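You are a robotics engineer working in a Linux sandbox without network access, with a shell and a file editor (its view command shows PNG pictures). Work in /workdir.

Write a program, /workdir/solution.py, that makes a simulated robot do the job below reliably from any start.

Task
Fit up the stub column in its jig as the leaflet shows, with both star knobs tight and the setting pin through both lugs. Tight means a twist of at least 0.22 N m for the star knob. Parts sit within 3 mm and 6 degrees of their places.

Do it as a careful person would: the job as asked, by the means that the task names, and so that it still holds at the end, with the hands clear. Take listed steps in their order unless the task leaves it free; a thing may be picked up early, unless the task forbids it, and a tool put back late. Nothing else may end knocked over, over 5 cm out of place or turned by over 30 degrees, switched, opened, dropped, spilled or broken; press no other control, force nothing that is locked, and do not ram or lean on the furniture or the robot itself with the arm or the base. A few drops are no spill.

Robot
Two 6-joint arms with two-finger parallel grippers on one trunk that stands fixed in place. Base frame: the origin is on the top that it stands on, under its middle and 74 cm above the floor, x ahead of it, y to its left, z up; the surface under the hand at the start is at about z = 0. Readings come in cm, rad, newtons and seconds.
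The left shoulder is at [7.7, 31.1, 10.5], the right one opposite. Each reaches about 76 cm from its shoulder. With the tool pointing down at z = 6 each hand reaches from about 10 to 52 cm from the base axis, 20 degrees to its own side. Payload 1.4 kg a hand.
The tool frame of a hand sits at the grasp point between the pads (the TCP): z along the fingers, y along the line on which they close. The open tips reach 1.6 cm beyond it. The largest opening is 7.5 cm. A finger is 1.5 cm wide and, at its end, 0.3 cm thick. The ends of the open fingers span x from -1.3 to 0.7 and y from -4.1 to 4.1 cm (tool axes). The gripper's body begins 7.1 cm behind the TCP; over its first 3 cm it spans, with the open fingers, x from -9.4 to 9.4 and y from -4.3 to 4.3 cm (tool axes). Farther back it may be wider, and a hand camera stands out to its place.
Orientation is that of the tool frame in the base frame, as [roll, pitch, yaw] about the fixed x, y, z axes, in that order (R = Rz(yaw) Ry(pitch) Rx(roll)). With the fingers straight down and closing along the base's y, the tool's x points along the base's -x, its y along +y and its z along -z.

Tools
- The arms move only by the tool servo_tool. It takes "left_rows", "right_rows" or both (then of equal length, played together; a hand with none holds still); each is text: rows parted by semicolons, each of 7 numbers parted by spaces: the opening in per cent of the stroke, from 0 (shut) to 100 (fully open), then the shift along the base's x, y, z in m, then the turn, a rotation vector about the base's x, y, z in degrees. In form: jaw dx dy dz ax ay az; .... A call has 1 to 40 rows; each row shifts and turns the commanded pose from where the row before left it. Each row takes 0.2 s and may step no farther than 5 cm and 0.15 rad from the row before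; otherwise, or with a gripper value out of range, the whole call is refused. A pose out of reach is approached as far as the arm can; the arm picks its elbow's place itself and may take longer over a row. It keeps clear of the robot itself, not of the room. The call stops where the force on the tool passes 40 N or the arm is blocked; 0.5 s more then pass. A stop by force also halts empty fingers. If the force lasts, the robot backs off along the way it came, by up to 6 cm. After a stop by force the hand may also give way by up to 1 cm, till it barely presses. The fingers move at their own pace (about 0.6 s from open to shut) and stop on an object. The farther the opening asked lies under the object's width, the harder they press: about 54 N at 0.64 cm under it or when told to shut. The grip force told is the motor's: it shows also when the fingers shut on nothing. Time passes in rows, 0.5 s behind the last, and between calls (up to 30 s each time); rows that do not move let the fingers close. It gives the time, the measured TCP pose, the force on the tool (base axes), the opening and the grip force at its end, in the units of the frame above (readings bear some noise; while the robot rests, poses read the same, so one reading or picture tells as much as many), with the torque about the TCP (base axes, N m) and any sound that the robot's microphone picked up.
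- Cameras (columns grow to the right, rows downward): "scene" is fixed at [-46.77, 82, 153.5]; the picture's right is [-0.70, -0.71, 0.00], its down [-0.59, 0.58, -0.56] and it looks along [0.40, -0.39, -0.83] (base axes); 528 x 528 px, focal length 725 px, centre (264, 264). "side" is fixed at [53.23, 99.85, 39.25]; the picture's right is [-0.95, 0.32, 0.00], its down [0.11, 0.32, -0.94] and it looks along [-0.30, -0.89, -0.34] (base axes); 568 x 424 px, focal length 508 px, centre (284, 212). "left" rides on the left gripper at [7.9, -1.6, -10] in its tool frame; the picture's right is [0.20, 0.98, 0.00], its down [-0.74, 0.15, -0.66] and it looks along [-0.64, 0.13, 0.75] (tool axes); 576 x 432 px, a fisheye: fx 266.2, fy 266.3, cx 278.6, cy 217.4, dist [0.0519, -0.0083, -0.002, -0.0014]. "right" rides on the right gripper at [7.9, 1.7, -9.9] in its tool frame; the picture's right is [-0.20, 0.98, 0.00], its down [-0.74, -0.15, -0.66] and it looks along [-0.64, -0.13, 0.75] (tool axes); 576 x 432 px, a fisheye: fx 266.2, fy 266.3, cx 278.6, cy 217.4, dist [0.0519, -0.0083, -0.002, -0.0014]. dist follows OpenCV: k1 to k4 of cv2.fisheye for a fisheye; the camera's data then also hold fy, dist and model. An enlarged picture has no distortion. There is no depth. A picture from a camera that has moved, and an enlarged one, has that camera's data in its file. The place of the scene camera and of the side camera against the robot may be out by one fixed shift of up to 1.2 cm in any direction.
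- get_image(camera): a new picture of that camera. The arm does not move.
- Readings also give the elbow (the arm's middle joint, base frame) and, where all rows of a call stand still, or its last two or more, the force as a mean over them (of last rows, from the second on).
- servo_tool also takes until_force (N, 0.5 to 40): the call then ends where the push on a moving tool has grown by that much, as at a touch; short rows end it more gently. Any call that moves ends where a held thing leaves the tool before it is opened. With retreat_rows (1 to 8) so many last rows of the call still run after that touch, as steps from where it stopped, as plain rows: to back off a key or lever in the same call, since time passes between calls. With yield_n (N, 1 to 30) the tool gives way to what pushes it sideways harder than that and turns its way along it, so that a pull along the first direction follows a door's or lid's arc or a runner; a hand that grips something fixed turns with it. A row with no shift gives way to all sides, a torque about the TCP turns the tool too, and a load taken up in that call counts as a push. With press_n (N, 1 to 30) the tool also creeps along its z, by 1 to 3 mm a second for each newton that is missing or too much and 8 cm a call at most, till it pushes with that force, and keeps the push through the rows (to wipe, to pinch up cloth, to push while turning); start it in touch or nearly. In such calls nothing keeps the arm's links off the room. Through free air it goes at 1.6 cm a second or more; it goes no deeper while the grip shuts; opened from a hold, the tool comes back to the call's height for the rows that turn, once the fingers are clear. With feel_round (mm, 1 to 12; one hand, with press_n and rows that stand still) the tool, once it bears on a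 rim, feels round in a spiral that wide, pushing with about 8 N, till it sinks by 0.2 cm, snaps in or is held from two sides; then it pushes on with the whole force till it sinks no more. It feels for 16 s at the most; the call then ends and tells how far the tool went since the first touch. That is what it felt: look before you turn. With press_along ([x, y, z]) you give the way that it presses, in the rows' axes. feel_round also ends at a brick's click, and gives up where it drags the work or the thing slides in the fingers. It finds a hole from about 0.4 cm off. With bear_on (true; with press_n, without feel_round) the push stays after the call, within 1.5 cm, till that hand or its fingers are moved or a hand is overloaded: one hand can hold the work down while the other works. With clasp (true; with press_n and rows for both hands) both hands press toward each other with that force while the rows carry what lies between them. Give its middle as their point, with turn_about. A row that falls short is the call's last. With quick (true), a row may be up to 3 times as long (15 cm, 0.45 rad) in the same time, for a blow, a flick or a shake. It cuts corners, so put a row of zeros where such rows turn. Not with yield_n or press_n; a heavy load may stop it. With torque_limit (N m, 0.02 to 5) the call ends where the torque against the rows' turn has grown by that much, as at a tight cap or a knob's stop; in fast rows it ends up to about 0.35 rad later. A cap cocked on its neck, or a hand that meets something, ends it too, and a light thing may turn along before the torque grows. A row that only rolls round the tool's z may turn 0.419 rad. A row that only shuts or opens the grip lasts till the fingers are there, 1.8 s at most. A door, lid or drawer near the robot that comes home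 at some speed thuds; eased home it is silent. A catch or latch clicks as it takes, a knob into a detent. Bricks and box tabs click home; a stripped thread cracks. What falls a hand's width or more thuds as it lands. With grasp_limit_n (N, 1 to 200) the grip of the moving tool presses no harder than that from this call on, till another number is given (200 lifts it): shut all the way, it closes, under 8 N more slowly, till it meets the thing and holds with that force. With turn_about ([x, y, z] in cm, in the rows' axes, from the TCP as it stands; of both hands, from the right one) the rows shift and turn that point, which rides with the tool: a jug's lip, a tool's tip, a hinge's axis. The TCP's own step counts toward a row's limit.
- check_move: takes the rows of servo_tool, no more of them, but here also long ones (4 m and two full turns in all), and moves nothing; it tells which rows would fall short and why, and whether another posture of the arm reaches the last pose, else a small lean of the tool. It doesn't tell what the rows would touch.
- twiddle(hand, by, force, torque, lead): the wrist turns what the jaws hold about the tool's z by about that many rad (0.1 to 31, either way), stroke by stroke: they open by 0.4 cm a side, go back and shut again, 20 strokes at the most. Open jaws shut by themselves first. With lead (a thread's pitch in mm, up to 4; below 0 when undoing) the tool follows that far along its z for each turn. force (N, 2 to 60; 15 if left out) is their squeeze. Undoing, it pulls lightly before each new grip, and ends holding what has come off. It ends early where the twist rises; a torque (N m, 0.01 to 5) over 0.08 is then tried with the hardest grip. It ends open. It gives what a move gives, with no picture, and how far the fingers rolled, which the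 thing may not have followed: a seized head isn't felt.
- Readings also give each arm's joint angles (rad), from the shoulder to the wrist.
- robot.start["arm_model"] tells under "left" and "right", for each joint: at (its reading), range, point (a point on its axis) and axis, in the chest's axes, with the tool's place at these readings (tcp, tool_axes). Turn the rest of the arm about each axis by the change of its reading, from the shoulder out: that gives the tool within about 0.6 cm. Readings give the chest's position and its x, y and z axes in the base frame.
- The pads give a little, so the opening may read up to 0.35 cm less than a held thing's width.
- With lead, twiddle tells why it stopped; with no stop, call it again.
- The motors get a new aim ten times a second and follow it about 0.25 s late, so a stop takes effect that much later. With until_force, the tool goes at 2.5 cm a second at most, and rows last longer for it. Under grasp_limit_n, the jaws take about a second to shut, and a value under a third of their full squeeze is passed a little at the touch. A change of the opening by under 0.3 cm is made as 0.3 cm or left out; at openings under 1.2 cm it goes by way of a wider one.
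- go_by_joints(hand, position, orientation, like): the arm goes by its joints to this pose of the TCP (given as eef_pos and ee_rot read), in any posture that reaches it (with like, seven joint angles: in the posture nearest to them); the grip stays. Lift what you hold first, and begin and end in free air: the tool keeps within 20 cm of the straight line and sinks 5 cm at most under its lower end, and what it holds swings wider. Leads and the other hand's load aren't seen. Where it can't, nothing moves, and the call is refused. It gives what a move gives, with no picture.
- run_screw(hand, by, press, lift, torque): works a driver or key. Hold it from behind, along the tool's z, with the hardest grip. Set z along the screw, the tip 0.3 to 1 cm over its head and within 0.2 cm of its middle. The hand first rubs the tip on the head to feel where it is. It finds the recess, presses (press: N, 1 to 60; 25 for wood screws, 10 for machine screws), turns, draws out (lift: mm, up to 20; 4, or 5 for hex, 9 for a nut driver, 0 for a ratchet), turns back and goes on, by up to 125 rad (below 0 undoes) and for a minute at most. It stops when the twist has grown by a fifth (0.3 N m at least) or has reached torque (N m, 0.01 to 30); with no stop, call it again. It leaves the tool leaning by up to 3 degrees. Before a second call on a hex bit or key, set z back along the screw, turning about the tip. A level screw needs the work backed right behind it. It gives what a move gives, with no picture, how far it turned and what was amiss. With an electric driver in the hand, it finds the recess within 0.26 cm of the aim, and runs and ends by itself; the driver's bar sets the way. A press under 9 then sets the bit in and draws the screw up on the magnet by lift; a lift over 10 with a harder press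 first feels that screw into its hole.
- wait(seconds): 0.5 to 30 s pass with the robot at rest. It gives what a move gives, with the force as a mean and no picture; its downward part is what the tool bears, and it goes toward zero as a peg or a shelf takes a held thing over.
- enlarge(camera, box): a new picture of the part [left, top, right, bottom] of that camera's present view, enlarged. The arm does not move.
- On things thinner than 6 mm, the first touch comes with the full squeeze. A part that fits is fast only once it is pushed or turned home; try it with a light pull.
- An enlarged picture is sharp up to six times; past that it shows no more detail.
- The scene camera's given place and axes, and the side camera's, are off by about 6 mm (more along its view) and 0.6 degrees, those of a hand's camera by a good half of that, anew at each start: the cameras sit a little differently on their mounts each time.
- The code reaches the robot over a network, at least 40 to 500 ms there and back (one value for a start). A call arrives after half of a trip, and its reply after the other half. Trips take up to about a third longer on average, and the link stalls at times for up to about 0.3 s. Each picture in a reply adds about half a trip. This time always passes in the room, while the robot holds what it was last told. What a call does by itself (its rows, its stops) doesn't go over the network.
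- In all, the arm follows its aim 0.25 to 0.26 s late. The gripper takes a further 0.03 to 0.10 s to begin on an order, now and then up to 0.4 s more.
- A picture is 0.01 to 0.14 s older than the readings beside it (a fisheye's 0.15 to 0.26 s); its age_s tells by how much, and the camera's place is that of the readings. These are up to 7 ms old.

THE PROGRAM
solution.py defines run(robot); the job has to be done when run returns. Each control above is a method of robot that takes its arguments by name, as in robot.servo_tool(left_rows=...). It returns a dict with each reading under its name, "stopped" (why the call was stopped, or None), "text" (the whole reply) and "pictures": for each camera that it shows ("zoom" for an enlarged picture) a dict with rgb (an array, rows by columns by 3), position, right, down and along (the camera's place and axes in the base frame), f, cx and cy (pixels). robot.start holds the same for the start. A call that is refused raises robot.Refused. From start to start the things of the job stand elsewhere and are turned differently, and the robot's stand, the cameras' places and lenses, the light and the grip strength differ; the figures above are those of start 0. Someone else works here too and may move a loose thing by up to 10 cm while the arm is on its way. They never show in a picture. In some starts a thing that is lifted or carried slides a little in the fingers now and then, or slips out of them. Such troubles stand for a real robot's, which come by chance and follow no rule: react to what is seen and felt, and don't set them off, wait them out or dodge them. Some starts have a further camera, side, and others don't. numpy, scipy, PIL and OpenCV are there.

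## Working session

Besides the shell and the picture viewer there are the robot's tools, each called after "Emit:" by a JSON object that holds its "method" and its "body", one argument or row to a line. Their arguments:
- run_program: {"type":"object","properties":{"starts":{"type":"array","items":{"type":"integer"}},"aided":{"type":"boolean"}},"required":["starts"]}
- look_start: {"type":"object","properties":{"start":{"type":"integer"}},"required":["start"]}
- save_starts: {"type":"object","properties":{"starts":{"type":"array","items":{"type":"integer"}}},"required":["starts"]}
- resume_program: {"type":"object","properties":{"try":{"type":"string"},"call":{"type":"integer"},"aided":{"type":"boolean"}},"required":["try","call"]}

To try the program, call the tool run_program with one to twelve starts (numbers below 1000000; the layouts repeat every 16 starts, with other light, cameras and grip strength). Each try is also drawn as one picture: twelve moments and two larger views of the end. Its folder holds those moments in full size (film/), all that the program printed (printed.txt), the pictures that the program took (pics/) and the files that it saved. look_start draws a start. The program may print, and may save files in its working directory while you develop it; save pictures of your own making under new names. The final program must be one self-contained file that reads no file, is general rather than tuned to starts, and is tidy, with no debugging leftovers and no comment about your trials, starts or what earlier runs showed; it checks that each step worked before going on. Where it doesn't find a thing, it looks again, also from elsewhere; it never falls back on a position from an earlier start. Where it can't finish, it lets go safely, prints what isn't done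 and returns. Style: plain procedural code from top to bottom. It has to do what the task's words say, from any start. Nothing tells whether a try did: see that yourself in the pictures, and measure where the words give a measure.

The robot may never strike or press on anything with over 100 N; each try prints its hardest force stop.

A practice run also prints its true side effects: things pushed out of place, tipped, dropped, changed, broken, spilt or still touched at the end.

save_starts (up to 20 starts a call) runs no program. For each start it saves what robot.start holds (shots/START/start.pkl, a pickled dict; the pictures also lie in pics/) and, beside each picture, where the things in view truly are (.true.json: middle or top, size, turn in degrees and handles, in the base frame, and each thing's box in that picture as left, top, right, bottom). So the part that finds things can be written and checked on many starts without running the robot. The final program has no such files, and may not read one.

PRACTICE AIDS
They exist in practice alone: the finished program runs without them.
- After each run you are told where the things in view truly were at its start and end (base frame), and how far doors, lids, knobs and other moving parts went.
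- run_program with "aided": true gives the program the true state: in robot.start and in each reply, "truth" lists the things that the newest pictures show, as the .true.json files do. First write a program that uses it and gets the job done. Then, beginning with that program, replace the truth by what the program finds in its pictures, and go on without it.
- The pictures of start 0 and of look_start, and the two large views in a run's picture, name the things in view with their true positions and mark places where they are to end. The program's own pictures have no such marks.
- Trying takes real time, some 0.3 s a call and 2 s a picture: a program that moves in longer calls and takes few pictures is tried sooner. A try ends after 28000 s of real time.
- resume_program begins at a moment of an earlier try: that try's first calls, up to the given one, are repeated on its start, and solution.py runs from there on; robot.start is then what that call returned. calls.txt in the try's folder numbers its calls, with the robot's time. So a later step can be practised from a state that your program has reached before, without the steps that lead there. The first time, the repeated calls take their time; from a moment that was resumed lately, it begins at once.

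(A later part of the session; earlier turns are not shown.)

```bash
cd /workdir; ls -la --time-style=full-iso runs/039_start240/{log.txt,calls.txt,printed.txt,film.png,solution.py}; for s in 243 245 249 252 254; do ls -la --time-style=full-iso runs/039_start$s/log.txt; done; ls -t --time-style=full-iso -l runs/039_start240/snaps | head -4; dmesg 2>/dev/null | tail -5; cat /sys/fs/cgroup/memory.events 2>/dev/null; cat /sys/fs/cgroup/memory.max /sys/fs/cgroup/memory.peak 2>/dev/null; free -m
```

```text
-rw-r--r-- 1 agent agent   19978 1970-01-01 00:00:00.000000000 +0000 runs/039_start240/calls.txt
-rw-r--r-- 1 agent agent 1154892 1970-01-01 00:00:00.000000000 +0000 runs/039_start240/film.png
-rw-r--r-- 1 agent agent   32899 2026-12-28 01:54:36.886924637 +0000 runs/039_start240/log.txt
-rw-r--r-- 1 agent agent       0 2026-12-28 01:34:13.740119330 +0000 runs/039_start240/printed.txt
-rw-r--r-- 1 agent agent    2061 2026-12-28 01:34:13.436623832 +0000 runs/039_start240/solution.py
-rw-r--r-- 1 agent agent 68002 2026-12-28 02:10:01.618963641 +0000 runs/039_start243/log.txt
-rw-r--r-- 1 agent agent 120475 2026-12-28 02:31:54.659019023 +0000 runs/039_start245/log.txt
-rw-r--r-- 1 agent agent 72592 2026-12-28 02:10:34.098965011 +0000 runs/039_start249/log.txt
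-rw-r--r-- 1 agent agent 35795 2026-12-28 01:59:30.334937014 +0000 runs/039_start252/log.txt
-rw-r--r-- 1 agent agent 103573 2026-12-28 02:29:15.087012292 +0000 runs/039_start254/log.txt
total 413836
-rw-r--r-- 1 agent agent    38091 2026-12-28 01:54:23.206503937 +0000 138.jpg
-rw-r--r-- 1 agent agent 16164799 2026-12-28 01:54:16.998923798 +0000 rec138.pkl
-rw-r--r-- 1 agent agent    39508 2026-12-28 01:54:12.519970183 +0000 137.jpg
               total        used        free      shared  buff/cache   available
Mem:            3984         414        2839          13        1030        3570
Swap:              0           0           0
```

```bash
cd /workdir; for s in 240 243; do echo == $s; dev/D 039_start$s 70 150; done
```

```text
== 240
PICK sole left lean 0 cost 2.09 t 268.2
DROP sole 0.54 [36.39 33.98  9.18] t 328.7
TROUBLE dropped None 
RECOGNISE 16 sole 0 [36.  34.6  1.2] [0.76, 0.77, 0.76, 0.77] 0.76 525.0 [[ 0.05  0.1   0.99]
RECOGNISE 17 sole 1 [35.63 33.81  2.99] [0.73, 0.72, 0.73, 0.72, 0.73, 0.72, 0.73, 0.73] 0.73 972.0 [[ 0.05  0.1   0.99]
PICK sole left lean 10 cost 3.06 t 359.0
DONE sole t 434.4
PICK strap 1 left lean 24 cost 4.06 t 434.4
DROP strap 1 0.46 [27.29 28.83  7.01] t 486.5
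TROUBLE dropped None 
RECOGNISE 33 strap 1 0 [28.  27.4  1.2] [0.72, 0.73, 0.72, 0.73] 0.72 196.0 [[-0.12 -0.03  0.99]
RECOGNISE 34 strap 1 1 [26.88 27.52  2.62] [0.76, 0.76, 0.76, 0.76, 0.75, 0.73, 0.76, 0.76] 0.73 379.0 [[ 0.   -0.02  1.  ]
PICK strap 1 left lean 0 cost 2.3 t 527.6
DONE strap 1 t 607.8
PICK strap 2 left lean 24 cost 5.18 t 607.8
DROP strap 2 0.74 [40.87 28.89  8.91] t 666.9
TROUBLE dropped None 
RECOGNISE 50 strap 2 0 [44.8 30.2  1.2] [0.9, 0.9, 0.89, 0.89] 0.9 209.0 [[ 0.02  0.05  1.  ]
RECOGNISE 51 strap 2 1 [44.79 30.05  0.47] [0.85, 0.85, 0.85, 0.84, 0.85, 0.85, 0.85, 0.84] 0.85 372.0 [[ 0.01  0.    1.  ]
PICK strap 2 left lean 0 cost 2.83 t 697.5
DONE strap 2 t 787.0
PICK knob 2 right lean 36 cost 8.2 t 787.0
DONE knob 2 t 903.0
PICK knob 2 left lean 0 cost 3.49 t 903.0
DONE knob 2 t 1017.9
PICK knob 1 right lean 0 cost 3.65 t 1017.9
DONE knob 1 t 1111.1
PICK post left lean 15 cost 1.6 t 1136.6
DROP post 0.79 [38.74 21.16 15.35] t 1187.1
TROUBLE dropped None 
RECOGNISE 98 post 0 [46.8 21.   1.2] [0.54, 0.53, 0.53, 0.51] 0.54 294.0 [[-0.19  0.96 -0.2 ]
RECOGNISE 99 post 1 [49.   20.93  2.71] [0.35, 0.4, 0.4, 0.38, 0.38, 0.39, 0.35, 0.38] 0.4 708.0 [[ 0.2  -0.98 -0.01]
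RECOGNISE 100 post 2 [49.14 20.59  2.18] [0.19, 0.31, 0.2, 0.25, 0.2, 0.16, 0.11, 0.09] 0.31 778.0 [[ 0.2  -0.98 -0.01]
RECOGNISE 101 post 0 [49.2 13.4  1.2] [0.24, 0.21, 0.17, 0.12] 0.24 439.0 [[-0.02 -0.11  0.99]
RECOGNISE 102 post 0 [46.4 29.   1.2] [0.26, 0.09, 0.13, 0.13] 0.26 340.0 [[ 0.19 -0.98 -0.01]
RECOGNISE 103 post 0 [45.6 21.4  1.2] [0.5, 0.47, 0.47, 0.4] 0.5 347.0 [[ 0.2  -0.98 -0.  ]
RECOGNISE 104 post 1 [49.04 20.66  2.38] [0.43, 0.42, 0.41, 0.42, 0.41, 0.43, 0.42, 0.43] 0.43 749.0 [[ 0.2  -0.98 -0.  ]
RECOGNISE 105 post 2 [49.07 20.65  2.35] [0.46, 0.45, 0.43, 0.45, 0.45, 0.46, 0.46, 0.46] 0.46 786.0 [[-0.2   0.98  0.  ]
TROUBLE the post cannot be taken that way None 
RECOGNISE 112 post 0 [57.6 47.   1.2] [0.62, 0.62, 0.62, 0.61] 0.62 440.0 [[-0.13 -0.99  0.  ]
RECOGNISE 113 post 1 [58.37 44.37  2.54] [0.64, 0.64, 0.64, 0.63, 0.64, 0.64, 0.63, 0.63] 0.64 821.0 [[-0.13 -0.99  0.  ]
DRAG post left 42 [-5.2  3.   0. ] 5.06
RECOGNISE 117 post 0 [57.6 41.8  1.2] [0.7, 0.58, 0.54, 0.52] 0.7 376.0 [[-0.11 -0.99  0.  ]
RECOGNISE 118 post 1 [58.14 44.48  2.07] [0.66, 0.71, 0.71, 0.71, 0.71, 0.71, 0.66, 0.71] 0.71 788.0 [[-0.11 -0.99  0.  ]
DRAG post left 42 [-5.2  3.   0. ] 5.0
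RECOGNISE 122 post 0 [56.8 43.   1.2] [0.75, 0.73, 0.73, 0.74] 0.75 447.0 [[-0.1  -0.99  0.  ]
RECOGNISE 123 post 1 [57.9  44.76  2.37] [0.65, 0.65, 0.66, 0.64, 0.64, 0.61, 0.63, 0.65] 0.66 715.0 [[-0.1  -0.99 -0.02]
DRAG post left 42 [-5.2  3.   0. ] 4.96
RECOGNISE 127 post 0 [55.6 46.6  1.2] [0.71, 0.7, 0.68, 0.68] 0.71 311.0 [[-0.08 -1.    0.03]
RECOGNISE 128 post 1 [57.59 44.78  2.16] [0.7, 0.68, 0.69, 0.69, 0.7, 0.7, 0.7, 0.7] 0.7 738.0 [[-0.08 -1.    0.03]
DRAG post left 42 [-5.2  3.   0. ] 4.89
RECOGNISE 132 post 0 [56.4 48.6  1.2] [0.8, 0.77, 0.78, 0.77] 0.8 294.0 [[-0.07 -1.    0.02]
RECOGNISE 133 post 1 [57.48 45.15  2.06] [0.66, 0.68, 0.62, 0.62, 0.61, 0.7, 0.66, 0.66] 0.7 718.0 [[-0.07 -1.    0.  ]
DRAG post left 42 [-5.2  3.   0. ] 4.83
RECOGNISE 137 post 0 [55.2 47.   1.2] [0.72, 0.71, 0.69, 0.69] 0.72 334.0 [[ 0.06  1.   -0.01]
RECOGNISE 138 post 1 [56.93 45.78  2.42] [0.68, 0.67, 0.68, 0.69, 0.69, 0.69, 0.69, 0.69] 0.69 647.0 [[-0.05 -1.   -0.01]
DRAG post left 42 [-5.2  3.   0. ] 4.81
== 243
DONE post t 906.1
PICK gusset 4 right lean 0 cost 8.65 t 906.1
DROP gusset 4 0.24 [ 27.44 -15.09  15.63] t 957.4
TROUBLE dropped None 
RECOGNISE 105 gusset 4 0 [ 31.6 -15.    1.2] [0.66, 0.64, 0.47, 0.41] 0.66 169.0 [[  0.97   0.01  -0.23]
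RECOGNISE 106 gusset 4 1 [ 32.77 -14.76   0.71] [0.2, 0.15, 0.33, 0.4, 0.22, 0.09, 0.12, 0.08] 0.4 340.0 [[  0.97   0.01  -0.23]
RECOGNISE 107 gusset 4 2 [ 32.95 -14.86   0.89] [0.18, 0.13, 0.13, 0.11, 0.2, 0.23, 0.23, 0.2] 0.18 179.0 [[ -0.47   0.37   0.8 ]
RECOGNISE 108 gusset 4 0 [ 37.2 -13.4   1.2] [0.51, 0.42, 0.38, 0.37] 0.51 128.0 [[ -0.23  -0.01   0.97]
RECOGNISE 109 gusset 4 1 [ 33.97 -13.68   3.3 ] [0.07, 0.11, 0.14, 0.29, 0.68, 0.68, 0.67, 0.16] 0.68 319.0 [[  0.97   0.01  -0.24]
DRAG gusset 4 right 22 [8.66 5.   0.  ] 7.36
RECOGNISE 113 gusset 4 0 [ 38.8 -10.6   1.2] [0.92, 0.92, 0.93, 0.67] 0.92 161.0 [[  0.89   0.44   0.12]
RECOGNISE 114 gusset 4 1 [ 38.18 -11.52   0.  ] [0.78, 0.59, 0.78, 0.77, 0.77, 0.74, 0.61, 0.15] 0.78 283.0 [[  0.9    0.44  -0.02]
PICK gusset 4 right lean 15 cost 3.18 t 1093.0
MEET right 10.17 271 38 [0.97 0.1  1.64 0.8  0.8  1.42] [-1.1  -0.95  2.34  0.92 -0.09 -1.72]
DONE gusset 4 t 1234.5
PICK gusset 1 left lean 0 cost 4.25 t 1234.5
DONE gusset 1 t 1331.7
PICK gusset 2 left lean 0 cost 4.07 t 1331.7
DONE gusset 2 t 1423.8
PICK gusset 3 right lean 45 cost 2.44 t 1423.8
DROP gusset 3 0.3 [ 22.77 -10.42  13.47] t 1470.7
TROUBLE dropped None 
RECOGNISE 166 gusset 3 0 [ 22.4 -12.2   1.2] [0.82, 0.82, 0.82, 0.8] 0.82 160.0 [[  0.87  -0.49  -0.04]
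RECOGNISE 167 gusset 3 1 [ 23.57 -13.44   2.26] [0.71, 0.71, 0.71, 0.71, 0.7, 0.71, 0.22, 0.29] 0.71 243.0 [[  0.87  -0.49  -0.01]
PICK gusset 3 right lean -15 cost 5.14 t 1501.4
MEET right 6.53 201 -10 [ 0.33 -0.07  2.42  0.55  1.05 -1.47] [-1.   -0.28  2.27  0.35 -0.07  1.2 ]
DONE gusset 3 t 1660.5
PICK head left lean 12 cost 4.35 t 1660.5
DONE head t 1756.7
PICK lug 2 right lean 58 cost 4.63 t 1756.7
DROP lug 2 0.48 [31.67  9.63 17.42] t 1810.1
TROUBLE dropped None 
RECOGNISE 204 lug 2 0 [30.4  6.6  1.2] [0.84, 0.83, 0.81, 0.83] 0.84 197.0 [[ 0.34 -0.94  0.03]
RECOGNISE 205 lug 2 1 [29.98  6.39  0.07] [0.76, 0.76, 0.76, 0.76, 0.76, 0.76, 0.76, 0.45] 0.76 396.0 [[ 0.34 -0.94  0.01]
PICK lug 2 left lean 0 cost 3.7 t 1846.3
MEET left 8.37 505 58 [-0.67 -0.02  2.13  0.14 -0.37 -0.25] [ 0.6  -0.17  2.34 -0.12  0.17 -0.62]
DONE lug 2 t 2042.9
PICK lug 1 right lean 58 cost 4.57 t 2042.9
TROUBLE the lug 1 is not where it was None 
PICK lug 1 right lean 52 cost 7.44 t 2080.6
TROUBLE the lug 1 is not where it was None 
PICK lug 1 right lean 58 cost 10.09 t 2123.5
TROUBLE the lug 1 is not where it was None 
PICK lug 1 right lean 52 cost 12.51 t 2162.6
TROUBLE the lug 1 is not where it was None 
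PICK lug 1 right lean 58 cost 15.1 t 2217.4
TROUBLE the lug 1 is not where it was None 
PICK lug 1 right lean 15 cost 16.11 t 2270.5
TROUBLE the lug 1 is not where it was None 
PICK lug 1 right lean 30 cost 16.42 t 2323.4
TROUBLE the lug 1 is not where it was None 
PICK lug 1 right lean 45 cost 16.36 t 2376.6
TROUBLE the lug 1 is not where it was None 
PICK lug 1 right lean 0 cost 16.58 t 2428.4
TROUBLE the lug 1 is not where it was None 
PICK lug 1 left lean -15 cost 17.26 t 2480.8
TROUBLE the lug 1 is not where it was None 
PICK lug 1 right lean 52 cost 17.42 t 2518.3
TROUBLE the lug 1 is not where it was None 
PICK lug 1 right lean 30 cost 19.87 t 2574.7
TROUBLE the lug 1 is not where it was None 
PICK lug 1 left lean 30 cost 19.61 t 2629.0
TROUBLE the lug 1 is not where it was None 
PICK lug 1 left lean 15 cost 18.85 t 2683.1
TROUBLE the lug 1 is not where it was None 
PICK lug 1 right lean 15 cost 20.08 t 2736.0
TROUBLE the lug 1 is not where it was None 
PICK lug 1 left lean 0 cost 19.76 t 2799.4
TROUBLE the lug 1 is not where it was None 
GIVEUP lug 1 Traceback (most recent call last):
```

```bash
cd /workdir; grep -n "PICK lug 1" runs/039_start243/log.txt | head -3; awk '/PICK lug 1/{c++} c>=1 && c<=3' runs/039_start243/log.txt | cut -c1-170 | head -60
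```

```text
1286:PICK lug 1 right lean 58 cost 4.57 t 2042.9
1296:PICK lug 1 right lean 52 cost 7.44 t 2080.6
1306:PICK lug 1 right lean 58 cost 10.09 t 2123.5
PICK lug 1 right lean 58 cost 4.57 t 2042.9
AGAIN holder lug 1 0.13 0.13 -79.44 -79.6
look 226 lug 1 holr=0.70/217 lug1=0.13/295 hand [ 0.    0.01 -0.01  0.02 -0.25 -0.04]
TROUBLE the lug 1 is not where it was None 
== checkpoint trouble 5 call 1312 time 2053.3
look 227 holder holr=0.71/237 hand [ 0.    0.03 -0.1   0.64 -0.57  0.  ]
   moved holder [-0.14 -0.28  0.    0.    0.   -0.03]
AGAIN lug 1 lug 1 0.41 0.67 2.53 112.62
look 228 lug 1 holr=0.77/351 lug1=0.67/414 hand [-0.01 -0.01  0.08  0.28 -0.11 -0.01]
   moved lug 1 [-0.08  0.02  0.14 11.88 -0.2  -0.46]
PICK lug 1 right lean 52 cost 7.44 t 2080.6
AGAIN holder lug 1 0.19 0.2 -38.61 -37.0
look 229 lug 1 holr=0.68/242 lug1=0.19/186 hand [-0.   -0.02 -0.   -0.   -0.5  -0.02]
TROUBLE the lug 1 is not where it was None 
== checkpoint trouble 6 call 1334 time 2102.7
look 230 holder holr=0.70/146 hand [ 0.    0.01 -0.02 -0.36 -0.42  0.04]
   moved holder [-0.04 -0.09  0.    0.    0.   -0.33]
AGAIN lug 1 lug 1 0.34 0.67 -23.2 70.56
look 231 lug 1 holr=0.68/261 lug1=0.67/261 hand [-0.01 -0.02 -0.    0.46 -0.17 -0.02]
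   moved lug 1 [-0.05  0.    0.02 11.85 -0.41 -0.41]
PICK lug 1 right lean 58 cost 10.09 t 2123.5
AGAIN holder lug 1 0.18 0.18 -39.86 -39.41
look 232 lug 1 holr=0.70/233 lug1=0.18/183 hand [ 0.01 -0.01 -0.    0.19 -0.5   0.04]
TROUBLE the lug 1 is not where it was None 
== checkpoint trouble 7 call 1349 time 2135.8
look 233 holder holr=0.75/160 hand [ 0.02  0.02 -0.13  0.33 -0.17 -0.04]
   moved holder [-0.26 -0.19  0.    0.    0.    0.39]
AGAIN lug 1 lug 1 0.34 0.7 -18.18 107.59
look 234 lug 1 holr=0.72/263 lug1=0.70/361 hand [-0.02 -0.    0.26  0.57 -0.18 -0.02]
   moved lug 1 [-0.07  0.03  0.13 12.54 -0.18 -0.51]
```

```bash
cd /workdir; cat dev/see.py; cat dev/devtools.py; cat dev/S
```

```text
from arm import *

# ---------------------------------------------------------------- looking

def new_cell(robot):
    cell = {'robot': robot, 'now': robot.start, 'things': {}, 'views': [], 'done': {}, 'failures': [],
            'unseen': [block(55, 0, 90, 200, 0, 11), block(70, 0, 40, 200, 0, 30)]}
    for hand in SIDE:
        lens = robot.start['pictures'][hand]
        cell[hand] = {'foot': DRAWN[hand]['foot'], 'pads': DRAWN[hand]['pads'] + (-0.2, 0, 0.22), 'offsets': np.zeros(6),
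                      'first joints': joints_read(cell, hand), 'drift': np.eye(4), 'jaw': STROKE, 'daring': 0, 'lens': lens,
                      'mount': inverse(tool_read(robot.start, hand)) @ camera_pose(lens),
                      'mount doubt': doubt(0.4, 0.4, 0.6, 0.3, 0.3, 0.3)}
        cell['things'][hand] = node(None, tool_now(cell, hand))
    return cell


def wide_picture(cell, hand):
    come_to_rest(cell, hand)
    return cell['robot'].get_image(camera=hand)['pictures'][hand]


def close_picture(cell, hand, points):
    """An enlarged picture round points that are given in the camera's frame."""
    lens = cell[hand]['lens']
    size = np.array(lens['rgb'].shape[1::-1])
    pixels = project(lens, points)
    low = np.clip(pixels.min(0) - 8, (60, 0), size - (120, 60))
    high = np.clip(pixels.max(0) + 8, low + 50, size - (60, 0))
    return cell['robot'].enlarge(camera=hand, box=[int(v) for v in (*low, *high)])['pictures']['zoom']


def share(n):
    """The part of a node's edges that the last fit found."""
    return n['matched'] / max(n['expected'], 10)


def calibrate_mount(cell, hand):
    """Finds the camera's true place on the gripper from the fingers' outline."""
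    arm, opening = cell[hand], cell['now'][hand + '_grip_width']
    tips = [(0, side * (opening / 2 + 1.2), z) for side in BOTH for z in (2, -2)]
    picture = close_picture(cell, hand, apply(inverse(arm['mount']), tips))
    scene = {'camera': node(None, arm['mount'], root=arm['mount doubt']), 'fingers': node(None, np.eye(4), fingers_mesh(opening))}
    search(scene, 'camera', picture, 'camera')
    fit(scene, [(picture, 'camera')], (8, 5, 3, 2))
    note('mount', hand, share(scene['fingers']), apply(inverse(placed(scene, 'camera')), (0, 0, 0)))
    if share(scene['fingers']) > 0.3:
        arm['mount'] = placed(scene, 'camera')
        arm['mount doubt'] = np.linalg.cholesky(scene['camera']['covariance'] + doubt(0.02, 0.02, 0.04, 0.02, 0.02, 0.02) ** 2)


def viewpoint(cell, hand, target, distance, roll=None, sides=None):
    """The cost and the joint angles of a pose from which the hand's camera sees a point from about that far,
    from above or from one of these sides."""
    rng, now = np.random.default_rng(int(cell['now']['time'])), joints_now(cell, hand)
    choices = []
    for _ in range(1200):
        slant = abs(rng.normal(0, 30)) if sides is None else rng.uniform(0, 70)
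        far, aside = distance * rng.uniform(0.8, 1.25), rng.uniform((-32, -18), (-6, 18))
        eye = pose(target) @ turn('zxz', (rng.uniform(0, 360), 180 - slant, rng.uniform(0, 360))) @ shift(z=-far)
        q = joints_for(cell[hand], eye @ turn('xy', aside) @ inverse(cell[hand]['mount']))
        if leeway(cell[hand], q) > 0.12 and q[2] > 0.5:
            cost = slant / 25 if sides is None else 4 * np.arccos((-sides @ eye[:3, 2]).max())
            cost += max(aside[0] + 18, 0) / 12 + 4 * abs(np.log(far / distance)) + (0.25 * np.abs(q - now).sum() if roll is None else abs(q[5] - roll))
            choices.append((cost, q))
    balls, blocks = load_balls(cell, hand), obstacles(cell)
    for cost, q in sorted(choices, key=lambda choice: choice[0]):
        if clearance(cell, hand, q, balls, blocks)[0] > 3:
            return cost, q
    return np.inf, None


def view(cell, target, distance, hands=SIDE, roll=None, sides=None):
    """Has the handier arm look at a point and keeps the picture; tells which hand that is, if any could."""
    _, q, hand = min(((*viewpoint(cell, hand, target, distance, roll, sides), hand) for hand in hands), key=lambda choice: choice[0])
    if q is None:
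        return None
    try:
        park(cell, other(hand))
        travel(cell, hand, q)
        if cell[hand]['jaw'] < STROKE and not any(thing['parent'] == hand for thing in cell['things'].values()):
            open_to(cell, hand, STROKE)
    except Trouble:
        return None
    cell['views'].append({'hand': hand, 'picture': wide_picture(cell, hand), 'joints': joints_read(cell, hand),
                          'opening': cell['now'][hand + '_grip_width']})
    return hand


def tool_of(cell, seen):
    return links(cell[seen['hand']], seen['joints'] + cell[seen['hand']]['offsets'])[-1]


def park(cell, hand):
    goal = np.array([SIDE[hand] * 0.5, -0.35, 1.75, 1.2, 0, 0])
    if np.abs(joints_now(cell, hand) - goal).max() > 0.2:
        travel(cell, hand, goal)
# dev only: call counting, checkpoints, overlays
import pickle, copy, os, glob, cv2, numpy as np
class Counted:
    def __init__(self, robot, calls=0):
        self._r, self.calls, self.start, self.Refused = robot, calls, robot.start, robot.Refused
    def __getattr__(self, name):
        f = getattr(self._r, name)
        def call(**kw):
            self.calls += 1
            return f(**kw)
        return call
def slim(picture):
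    return {k: v for k, v in picture.items() if k not in ('gradients', 'maps')}
def checkpoint(cell, label):
    c = {k: v for k, v in cell.items() if k != 'robot'}
    c['views'] = [dict({k: v for k, v in s.items() if k != 'colours'}, picture=slim(s['picture'])) for s in cell['views']]
    c['now'] = {k: v for k, v in cell['now'].items() if k != 'pictures'}
    c['calls'] = cell['robot'].calls
    pickle.dump(c, open(f'cell_{label}.pkl'.replace(' ', ''), 'wb'))
    with open('log.txt', 'a') as f: print('== checkpoint', label, 'call', c['calls'], 'time', cell['now']['time'], file=f)
def restore(robot, path):
    cell = pickle.load(open(path, 'rb'))
    cell['robot'] = Counted(robot, cell['calls'])
    from parts import MESH
    for h in ('left','right'): cell[h].setdefault('daring',0)
    for n, t in cell['things'].items():
        if t['mesh'] is not None: t['mesh'] = MESH[n.split()[0]]
    from plan import GOALS, ALIKE, inverse
    for n, (kind, k) in cell['done'].items():
        t = cell['things'][n]
        if kind != 'knob' and 'home' not in t:
            t['home'] = min((GOALS[kind][k]['at'] @ a for a in ALIKE[kind]), key=lambda M: np.abs(M - t['at']).sum())
    return cell
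def load(path):
    cell = pickle.load(open(path if path[0]=='/' else '/workdir/runs/'+path, 'rb'))
    for h in ('left','right'): cell[h].setdefault('daring',0)
    return cell
#!/usr/bin/env python
# S run:k run:wk ... (run sticks) -> /tmp/a.png ; tiles 432 px, 4 a row
import sys,glob,cv2,numpy as np
d=sorted(glob.glob('/workdir/runs/*'))[-1]; ims=[]
for k in sys.argv[1:]:
    if ':' in k: r,k=k.split(':'); d=sorted(glob.glob('/workdir/runs/*start'+r) or glob.glob('/workdir/runs/'+r+'*'))[-1]
    fs=sorted(glob.glob(d+'/snaps/*.jpg')); n=int(k.lstrip('w')); im=cv2.imread(fs[n-1 if n>0 else n])
    im=im[:,:576] if k[0]=='w' else im[:,-576:]
    ims.append(cv2.resize(cv2.dilate(im,np.ones((1,1))),(460,460),interpolation=cv2.INTER_AREA))
while len(ims)>3 and len(ims)%3: ims.append(0*ims[0])
im=np.vstack([np.hstack(ims[i:i+3]) for i in range(0,len(ims),3)])
cv2.imwrite('/tmp/a.png',(255*(im/255.)**0.75).astype(np.uint8))
```

```bash
cd /workdir; dev/D 039_start245 200 130 | grep -v "^RECOGNISE" | tail -60
```

```text
PICK sole left lean 0 cost 2.06 t 236.1
DROP sole 0.19 [23.76 39.87  9.11] t 281.7
TROUBLE dropped None 
PICK sole left lean 10 cost 3.23 t 305.1
DONE sole t 367.5
PICK strap 1 left lean 0 cost 3.83 t 367.5
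DONE strap 1 t 438.8
PICK strap 2 left lean 24 cost 3.43 t 438.8
DONE strap 2 t 535.5
PICK knob 1 left lean 12 cost 5.64 t 535.5
DONE knob 1 t 635.1
PICK knob 2 right lean 12 cost 5.74 t 635.1
DROP knob 2 0.4 [38.82 -1.12  9.39] t 685.3
TROUBLE dropped None 
GIVEUP knob 2 Traceback (most recent call last):
PICK post left lean 15 cost 1.69 t 757.8
DROP post 0.57 [41.99 18.12  9.37] t 795.5
TROUBLE dropped None 
PICK post left lean 30 cost 1.93 t 824.0
TROUBLE the left hand does not get to the post None 
PICK post left lean 15 cost 4.36 t 864.8
MEET left 6.66 97 60 [-0.2  -0.14  2.08  0.88 -0.41  1.74] [ 1.12  0.18  2.25 -0.72 -0.77 -0.93]
SLID post [ 0.28  0.05 -0.19 -0.42  0.77 -0.15]
SLID post [ 0.04 -0.01  0.03 -0.04  3.65  1.22]
SLID post [ 0.24  0.05  0.18 -0.76 -2.2  -1.78]
SLID post [ 0.44  0.11  0.01 -2.55 -1.1  -1.32]
SLID post [-0.63 -0.06 -0.29  1.08  0.57  0.68]
SLID post [ 0.32 -0.07  0.22  0.88  2.32  1.71]
SLID post [ 0.27  0.05  0.12 -0.71  1.09 -0.02]
TROUBLE the post is not in its place None 
PICK post left lean 45 cost 2.38 t 1296.3
TROUBLE the post is not where it was None 
PICK post right lean 45 cost 2.53 t 1349.6
SLID post [-0.12  0.   -0.07  1.51 -3.28 -0.01]
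TROUBLE the post did not go into its place None 
TROUBLE the post did not go into its place None 
DONE post t 1986.8
PICK post left lean 60 cost 3.8 t 1986.8
SLID post [-0.05  0.01 -0.1  -0.48  3.97 -0.18]
TROUBLE the post did not go into its place None 
SLID post [-0.11  0.01 -0.11 -0.36  8.21 -0.19]
SLID post [ 0.06 -0.02 -0.17  0.31  6.3   0.04]
TROUBLE the post did not go into its place None 
SLID post [-0.03 -0.01 -0.07  0.33  4.14  0.04]
TROUBLE the post did not go into its place None 
PICK post left lean 0 cost 3.54 t 2671.5
TROUBLE the left hand does not get to the post None 
PICK post left lean 70 cost 5.3 t 2708.5
SLID post [-0.08  0.01 -0.06 -0.67  4.67 -0.17]
SLID post [-0.1   0.   -0.08 -0.5   6.4  -0.02]
SLID post [ 0.06 -0.02 -0.11  0.63  3.62  0.01]
TROUBLE the post did not go into its place None 
SLID post [ 0.18 -0.04 -0.11  2.07  0.12  0.12]
SLID post [-0.02 -0.   -0.01 -0.3   7.93  1.02]
SLID post [-0.16  0.    0.15 -0.2  -3.71 -0.56]
TROUBLE the post did not go into its place None 
TROUBLE the post cannot be passed to the other hand None 
PICK post left lean 15 cost 6.45 t 3311.3
TROUBLE the post did not go into its place None 
GIVEUP post Traceback (most recent call last):
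```

```bash
cd /workdir; dev/D 039_start254 200 130 | grep -v "^RECOGNISE" | tail -42; echo; dev/D 039_start249 200 130 | grep -v "^RECOGNISE" | grep -B4 GIVEUP;  dev/D 039_start252 200 130 | grep -v "^RECOGNISE" | grep -B4 GIVEUP
```

```text
PICK gusset 1 left lean 45 cost 3.54 t 1518.5
TROUBLE the gusset 1 did not go into its place None 
TROUBLE the gusset 1 did not go into its place None 
TROUBLE the gusset 1 did not go into its place None 
PICK gusset 1 left lean 0 cost 2.13 t 2229.4
MEET left 14.31 146 0 [-0.32  0.17  2.1  -0.09 -0.89  1.64] [ 1.06 -0.12  2.05  0.24 -0.48  0.83]
SLID gusset 1 [ 0.06  0.05  0.26  0.59 -5.03 -0.13]
DONE gusset 1 t 2433.8
PICK gusset 1 left lean 0 cost 4.48 t 2433.8
SLID gusset 1 [-0.02 -0.    0.26 -0.26 -0.55  0.39]
DONE gusset 1 t 2565.7
PICK gusset 3 right lean 45 cost 2.96 t 2565.7
DONE gusset 3 t 2688.5
PICK gusset 2 right lean 45 cost 2.08 t 2688.5
SLID gusset 2 [ 0.31 -0.01  0.36 -0.22 -1.52  0.06]
DONE gusset 2 t 2860.9
PICK head left lean 12 cost 4.06 t 2860.9
DONE head t 2959.9
PICK lug 2 right lean 45 cost 2.83 t 2959.9
DROP lug 2 0.74 [39.86  4.27 17.5 ] t 3029.8
TROUBLE dropped None 
PICK lug 2 left lean 15 cost 3.76 t 3082.8
MEET left 5.93 416 52 [-0.86  0.23  2.   -0.3  -0.48  0.06] [ 0.23 -0.47  2.2   0.66  0.4  -0.43]
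DONE lug 2 t 3239.8
PICK lug 1 right lean 45 cost 3.06 t 3239.8
DROP lug 1 0.98 [29.69 15.53 18.98] t 3298.5
TROUBLE dropped None 
PICK lug 1 right lean 42 cost 11.87 t 3355.7
TROUBLE the lug 1 is not where it was None 
PICK lug 1 left lean 42 cost 14.42 t 3410.7
TROUBLE the lug 1 cannot be passed to the other hand None 
TROUBLE the lug 1 cannot be passed to the other hand None 
MEET left 16.16 3 58 [ 0.04 -0.18  1.85  0.66 -0.66  1.67] [ 1.24  0.44  1.62 -0.86 -1.01  0.24]
SLID lug 1 [-0.21 -0.01  0.66 -0.31  0.18  0.52]
DONE lug 1 t 3643.6
PICK pin right lean 45 cost 2.74 t 3643.6
DROP pin 0.98 [22.8  15.05 17.64] t 3705.8
TROUBLE dropped None 
PICK pin right lean 0 cost 7.24 t 3754.1
SLID pin [-0.03 -0.08  0.62  0.65  2.3   1.83]
SLID pin [ 0.02  0.01 -0.67 -3.19 -0.78 -1.25]
DONE pin t 3946.5

DONE strap 2 t 612.9
PICK knob 1 left lean 0 cost 3.2 t 612.9
DROP knob 1 0.78 [33.65 16.29  8.1 ] t 668.3
TROUBLE dropped None 
GIVEUP knob 1 Traceback (most recent call last):
--
DONE gusset 2 t 1512.3
PICK gusset 3 left lean 45 cost 2.54 t 1512.3
DROP gusset 3 0.78 [23.27  5.98  9.66] t 1577.3
TROUBLE dropped None 
GIVEUP gusset 3 Traceback (most recent call last):
DONE knob 1 t 1323.9
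PICK knob 2 right lean 0 cost 3.09 t 1323.9
DROP knob 2 0.19 [ 36.89 -59.45  17.91] t 1367.9
TROUBLE dropped None 
GIVEUP knob 2 Traceback (most recent call last):
PICK post left lean 30 cost 1.86 t 1750.7
DROP post 0.61 [42.91  9.76 14.34] t 1800.5
TROUBLE dropped None 
GIVEUP post Traceback (most recent call last):
```

```bash
cd /workdir; awk '/MEET left 6.66/{c=1} c' runs/039_start245/log.txt | grep -v "^   moved\|^  miss\|slide\|^AGAIN" | cut -c1-150 | head -90
```

```text
MEET left 6.66 97 60 [-0.2  -0.14  2.08  0.88 -0.41  1.74] [ 1.12  0.18  2.25 -0.72 -0.77 -0.93]
look 91 post post=0.58/917 hand [0. 0. 0. 0. 0. 0.]
look 92 post left=0.53/254 post=0.59/579 hand [ 0.09 -0.04  0.56 -0.12  1.55 -0.53]
   swings [-0.1   0.06  0.06]
look 93 post left=0.53/283 post=0.59/413 hand [ 0.07 -0.02  0.1   0.15  1.48 -0.67]
look 94 post left=0.54/281 post=0.60/411 hand [ 0.02  0.05  0.08  0.05  0.48 -0.36]
look 95 post left=0.52/332 post=0.66/475 hand [-0.22 -0.05 -0.26  0.38 -0.76 -0.15]
look 96 post left=0.55/338 post=0.60/471 hand [ 0.    0.02 -0.06  0.23  0.18 -0.19]
  shut 4.98
look 97 post left=0.61/338 post=0.62/472 hand [ 0.07 -0.01 -0.04  0.32 -0.09  0.01]
  gripped [-0.07  0.02 -0.1   0.99  0.16  0.72]
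look 98 post post=0.67/562 hand [0. 0. 0. 0. 0. 0.]
look 99 sole jigg=0.84/112 sole=0.76/87 post=0.56/263 hand [-0.29  0.03  0.08 -0.74 -0.22  0.05]
look 100 post post=0.59/545 hand [0. 0. 0. 0. 0. 0.]
== checkpoint carried post call 623 time 982.7
look 101 sole jigg=0.85/298 sole=0.86/342 post=0.55/398 hand [ 0.12 -0.07  0.04  0.13 -0.   -0.14]
  lined 0.24 0.42 [-0.01 -0.33  1.06 -1.58  1.17 -0.22]
look 102 sole jigg=0.83/302 sole=0.87/331 post=0.56/397 hand [ 0.02  0.    0.01 -0.02  0.05  0.04]
  lined 0.12 0.2 [-0.1  -0.11  1.1  -1.4   1.49  0.19]
look 103 sole jigg=0.85/297 sole=0.86/334 post=0.57/398 hand [-0.01  0.    0.03 -0.01  0.05 -0.01]
  lined 0.13 0.33 [ 0.   -0.19  1.05 -1.59  1.19 -0.01]
   held up 0.87 [-0.32 -0.41  0.53 -0.01 -0.   -0.01]
look 104 sole jigg=0.86/299 sole=0.85/338 post=0.56/399 hand [-0.13  0.07  0.    0.06 -0.05  0.1 ]
  lined 0.22 0.48 [ 0.05 -0.11  0.81 -1.97  1.58  0.02]
  seat 0 [ 0.12 -0.08  0.5  -0.68 -0.3  -0.33] [1.0, -0.2, 3.2]
look 105 sole jigg=0.86/288 sole=0.85/309 post=0.57/360 hand [ 0.1  -0.06  0.04  0.1   0.01 -0.17]
  seat seen [-0.02 -0.08  0.5  -0.95  0.44  0.81]
look 106 post post=0.61/549 hand [0. 0. 0. 0. 0. 0.]
look 107 sole jigg=0.86/300 sole=0.85/344 post=0.59/397 hand [-0.06  0.05 -0.1  -0.22 -0.05  0.17]
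  lined 0.26 1.72 [ 0.05  0.19  0.78  1.79  1.55 -1.72]
look 108 sole jigg=0.85/301 sole=0.87/332 post=0.60/397 hand [-0.01  0.01  0.03 -0.01 -0.01  0.01]
  lined 0.13 0.92 [-0.06  0.1   1.1   1.35  1.4   0.89]
   held up 0.81 [-0.41 -0.43  0.11 -0.02  0.02 -0.03]
look 109 sole jigg=0.86/294 sole=0.86/321 post=0.61/407 hand [-0.05  0.02 -0.02 -0.01  0.07 -0.05]
SLID post [ 0.28  0.05 -0.19 -0.42  0.77 -0.15]
  lined 0.34 2.05 [-0.3   0.05  0.72  1.11  1.43  1.99]
   held up 0.96 [ 0.03  0.43  0.91  0.01 -0.   -0.04]
look 110 sole jigg=0.87/292 sole=0.86/326 post=0.59/406 hand [-0.02  0.    0.02  0.03 -0.01  0.14]
  lined 0.38 2.04 [-0.35  0.28  0.74  1.44  1.8   2.  ]
  seat 1 [-0.13  0.26  0.38  0.56 -0.33  2.39] [1.7, 1.0, -0.8]
look 111 sole jigg=0.88/285 sole=0.85/302 post=0.58/356 hand [ 0.13 -0.11  0.02  0.07 -0.02 -0.25]
  seat seen [-0.2  -0.18  0.38 -0.45 -0.45  1.47]
   swings [-0.07  0.02  0.01]
look 112 post post=0.61/559 hand [0. 0. 0. 0. 0. 0.]
   held up 0.86 [-0.12  0.59  0.57  0.06 -0.04 -0.01]
look 113 sole jigg=0.87/280 sole=0.85/311 post=0.53/412 hand [-0.1   0.06 -0.03 -0.1  -0.    0.15]
  lined 0.66 2.41 [-0.47  0.19  0.91 -0.32  0.15  1.29]
look 114 sole jigg=0.85/271 sole=0.87/301 post=0.48/407 hand [ 0.12 -0.05 -0.03 -0.05  0.01 -0.17]
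  lined 0.22 0.58 [-0.08 -0.22  0.88 -1.42 -0.92 -0.03]
look 115 sole jigg=0.85/265 sole=0.88/291 post=0.48/404 hand [ 0.02 -0.03 -0.02 -0.01 -0.   -0.02]
  lined 0.19 0.69 [-0.05 -0.19  0.88 -1.49 -0.96 -0.46]
look 116 sole jigg=0.83/262 sole=0.86/293 post=0.47/406 hand [ 0.06 -0.02 -0.01 -0.08  0.03 -0.01]
  lined 0.15 0.92 [-0.01 -0.23  0.95 -1.39 -0.82 -0.63]
  seat 2 [ 0.08 -0.24  0.78 -1.12 -0.62 -0.35] [-1.0, -1.5, -3.4]
look 117 sole jigg=0.84/264 sole=0.87/279 post=0.44/401 hand [-0.13  0.06  0.06  0.22  0.    0.16]
SLID post [ 0.04 -0.01  0.03 -0.04  3.65  1.22]
  seat seen [ 0.34 -0.19  0.83 -0.83  0.33 -0.23]
look 118 post post=0.54/553 hand [0. 0. 0. 0. 0. 0.]
look 119 sole jigg=0.85/279 sole=0.86/306 post=0.54/399 hand [-0.08  0.06 -0.02 -0.15 -0.02 -0.  ]
SLID post [ 0.24  0.05  0.18 -0.76 -2.2  -1.78]
  lined 0.45 2.29 [ 0.02  0.32  0.58  1.6  -0.65  2.15]
   held up 0.84 [ 0.07 -0.22  1.07  0.02 -0.   -0.05]
look 120 sole jigg=0.85/266 sole=0.86/288 post=0.50/378 hand [ 0.1  -0.08  0.02  0.04  0.03  0.02]
  lined 0.39 1.12 [-0.06  0.24  0.65  1.39 -1.18  1.09]
look 121 sole jigg=0.84/256 sole=0.87/268 post=0.51/392 hand [ 0.08 -0.03 -0.03 -0.04 -0.08 -0.14]
SLID post [ 0.44  0.11  0.01 -2.55 -1.1  -1.32]
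  lined 0.32 2.36 [-0.08  0.21  0.73  1.77 -2.48  2.15]
look 122 sole jigg=0.81/241 sole=0.89/247 post=0.45/395 hand [ 0.04 -0.03 -0.03 -0.13 -0.02 -0.2 ]
  lined 0.14 0.43 [ 0.09  0.1   1.12  1.25 -1.18  0.15]
  seat 3 [ 0.09 -0.07  0.6  -0.58 -0.6   0.3 ] [-0.2, -0.9, -3.0]
look 123 sole jigg=0.83/260 sole=0.87/299 post=0.48/363 hand [-0.   -0.02  0.01  0.2   0.07  0.13]
  seat seen [ 0.18 -0.26  0.27 -1.33 -0.54  0.61]
   swings [-0.12  0.09 -0.02]
look 124 post post=0.53/563 hand [0. 0. 0. 0. 0. 0.]
SLID post [-0.63 -0.06 -0.29  1.08  0.57  0.68]
   held up 0.78 [-0.2   0.17 -0.92 -0.02 -0.03  0.02]
look 125 sole jigg=0.81/249 sole=0.89/278 post=0.52/398 hand [-0.05  0.07  0.02 -0.18 -0.07 -0.  ]
  lined 0.38 0.67 [-0.06 -0.    1.33 -1.11  1.26 -0.46]
   held up 0.91 [ 0.09 -0.02 -0.98 -0.01 -0.01  0.02]
look 126 sole jigg=0.84/253 sole=0.89/277 post=0.53/402 hand [-0.15  0.02 -0.01  0.09  0.01  0.21]
  lined 0.38 0.85 [-0.02  0.18  1.19 -0.96  0.84 -0.02]
look 127 sole jigg=0.85/268 sole=0.87/291 post=0.44/408 hand [ 0.06 -0.    0.03 -0.01 -0.01 -0.13]
  lined 0.29 2.12 [-0.38 -0.08  1.01 -0.23  3.08 -0.61]
   held up 0.78 [-0.47 -0.43  0.02  0.01 -0.02  0.02]
look 128 sole jigg=0.85/264 sole=0.87/273 post=0.46/400 hand [ 0.01 -0.01  0.02  0.1   0.04  0.04]
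SLID post [ 0.32 -0.07  0.22  0.88  2.32  1.71]
  lined 0.41 2.23 [-0.29 -0.06  0.62 -0.57  3.27 -0.99]
  seat 4 [ 0.5  -0.09  0.45  0.01  0.82 -0.87] [-0.7, -0.1, -1.6]
look 129 sole jigg=0.86/253 sole=0.86/254 post=0.44/424 hand [-0.11  0.07  0.04  0.05  0.16  0.18]
SLID post [ 0.27  0.05  0.12 -0.71  1.09 -0.02]
```

```bash
cd /workdir; dev/S 039_start245:91 92 98 101 w101 110
```

```text
(no output)
```

View /tmp/a.png

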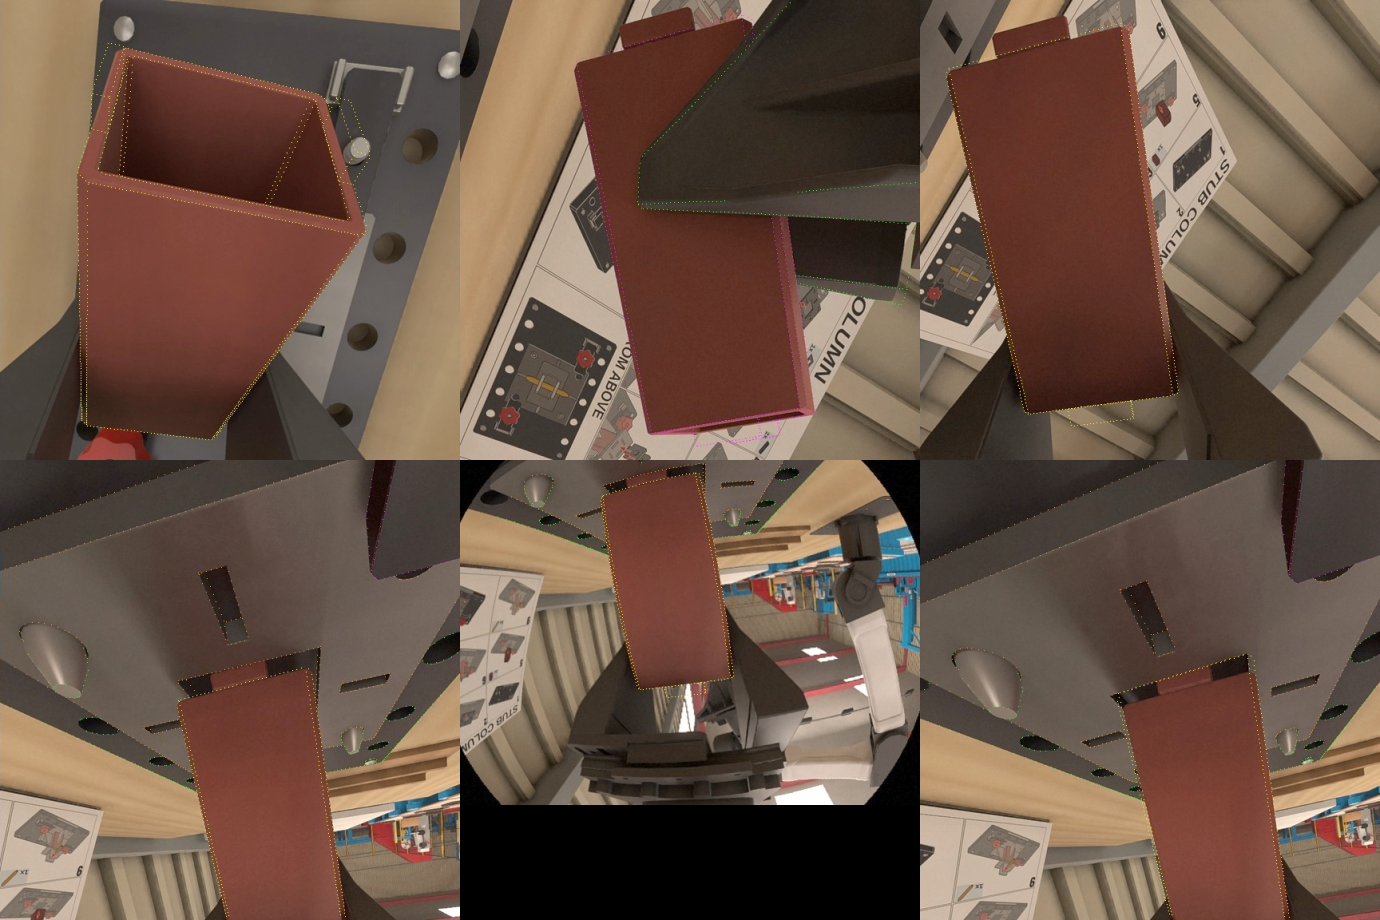

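```bash
cd /workdir; grep -n "post tabs\|PICK post\|RECOGNISE.*post\|DROP post" runs/039_start245/log.txt | cut -c1-150 | head -24; echo; grep -h "post tabs" runs/038_*/log.txt runs/039_start24[039]/log.txt | awk '{printf "%s | ", substr($0,11)} NR%5==0{print ""}' | head -30
```

```text
27:post tabs [0.12 0.41 0.   0.  ]
401:post tabs [0.37 0.24 0.   0.  ]
404:PICK post left lean 15 cost 1.69 t 757.8
405:post tabs [0.48 0.12 0.   0.  ]
410:post tabs [0.49 0.04 0.   0.  ]
415:post tabs [0.47 0.03 0.   0.  ]
419:post tabs [0.46 0.03 0.   0.  ]
424:post tabs [0.38 0.04 0.   0.  ]
441:DROP post 0.57 [41.99 18.12  9.37] t 795.5
447:RECOGNISE 78 post 0 [46.8 19.   1.2] [0.51, 0.5, 0.43, 0.38] 0.51 259.0 [[-1.   -0.03 -0.02]
449:RECOGNISE 79 post 1 [50.22 18.75  2.58] [0.48, 0.49, 0.51, 0.48, 0.51, 0.48, 0.49, 0.48] 0.51 586.0 [[ 1.    0.03 -0.01]
451:PICK post left lean 30 cost 1.93 t 824.0
452:post tabs [0.   0.13 0.16 0.04]
456:post tabs [0.   0.11 0.14 0.04]
461:post tabs [0.   0.14 0.29 0.05]
469:post tabs [0.   0.01 0.   0.05]
472:PICK post left lean 15 cost 4.36 t 864.8
473:post tabs [0.09 0.03 0.   0.21]
477:post tabs [0.1  0.05 0.   0.18]
482:post tabs [0.06 0.03 0.   0.14]
487:post tabs [0.05 0.03 0.   0.14]
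492:post tabs [0.05 0.03 0.   0.1 ]
801:PICK post left lean 45 cost 2.38 t 1296.3
814:RECOGNISE 138 post 0 [30.  15.4  1.2] [0.47, 0.44, 0.42, 0.39] 0.47 400.0 [[-0.02 -0.16  0.99]

[0.07 0.47 0.   0.  ] | [0.72 0.31 0.   0.  ] | [0.11 0.18 0.   0.  ] | [0.64 0.2  0.   0.  ] | [0.53 0.21 0.   0.  ] | 
[0.68 0.19 0.   0.  ] | [0.66 0.18 0.   0.  ] | [0.65 0.12 0.   0.  ] | [0.03 0.16 0.   0.  ] | [0.07 0.44 0.   0.  ] | 
[0.75 0.16 0.   0.  ] | [0.72 0.27 0.   0.  ] | [0.69 0.06 0.   0.  ] | [0.69 0.17 0.   0.  ] | [0.7  0.12 0.   0.  ] | 
[0.38 0.1  0.   0.  ] | [0.73 0.41 0.   0.  ] | [0.61 0.26 0.   0.  ] | [0.57 0.13 0.   0.  ] | [0.68 0.15 0.   0.  ] | 
[0.18 0.41 0.   0.  ] | [0.6  0.16 0.   0.  ] | [0.52 0.09 0.   0.  ] | [0.65 0.1  0.   0.  ] | [0.66 0.05 0.   0.  ] | 
[0.67 0.02 0.   0.  ] | [0.68 0.1  0.   0.  ] | [0.66 0.26 0.   0.  ] | [0.72 0.3  0.   0.  ] | [0.71 0.15 0.   0.  ] | 
[0.58 0.21 0.   0.  ] | [0.42 0.03 0.   0.  ] | [0.7  0.23 0.   0.  ] | [0.75 0.32 0.   0.  ] | [0.69 0.06 0.   0.  ] | 
[0.68 0.12 0.   0.  ] | [0.57 0.03 0.   0.  ] | [0.45 0.29 0.   0.  ] | [0.41 0.16 0.   0.  ] | [0.5  0.14 0.   0.  ] | 
[0.49 0.14 0.   0.  ] | [0.46 0.1  0.   0.  ] | [0.5  0.15 0.   0.  ] | [0.5  0.12 0.   0.  ] | [0.44 0.16 0.   0.  ] | 
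[0.45 0.   0.   0.  ] | [0.49 0.03 0.   0.  ] | [0.47 0.01 0.   0.  ] | [0.48 0.01 0.   0.  ] | [0.4  0.01 0.   0.  ] | 
[0.29 0.01 0.2  0.51] | [0.48 0.01 0.03 0.1 ] | [0.58 0.01 0.   0.  ] | [0.52 0.04 0.   0.  ] | [0.56 0.02 0.   0.  ] | 
[0.33 0.05 0.   0.  ] | [0.25 0.05 0.03 0.  ] | [0.29 0.06 0.06 0.  ] | [0.37 0.08 0.   0.01] | [0.26 0.06 0.06 0.  ] | 
[0.28 0.06 0.05 0.  ] | [0.32 0.05 0.02 0.  ] | [0.28 0.07 0.01 0.01] | [0.33 0.06 0.08 0.01] | [0.35 0.05 0.03 0.01] | 
[0.31 0.06 0.03 0.  ] | [0.33 0.06 0.07 0.  ] | [0.4  0.06 0.01 0.  ] | [0.32 0.1  0.02 0.  ] | [0.32 0.06 0.06 0.  ] | 
[0.6  0.09 0.   0.  ] | [0.53 0.05 0.   0.  ] | [0.51 0.08 0.   0.  ] | [0.53 0.2  0.   0.  ] | [0.38 0.12 0.   0.  ] | 
[0.4  0.13 0.   0.  ] | [0.36 0.28 0.   0.  ] | [0.18 0.53 0.   0.  ] | [0.37 0.07 0.   0.  ] | [0.52 0.07 0.   0.  ] | 
[0.52 0.1  0.   0.  ] | [0.35 0.11 0.   0.  ] | [0.43 0.11 0.   0.  ] | [0.41 0.08 0.   0.  ] | 
```

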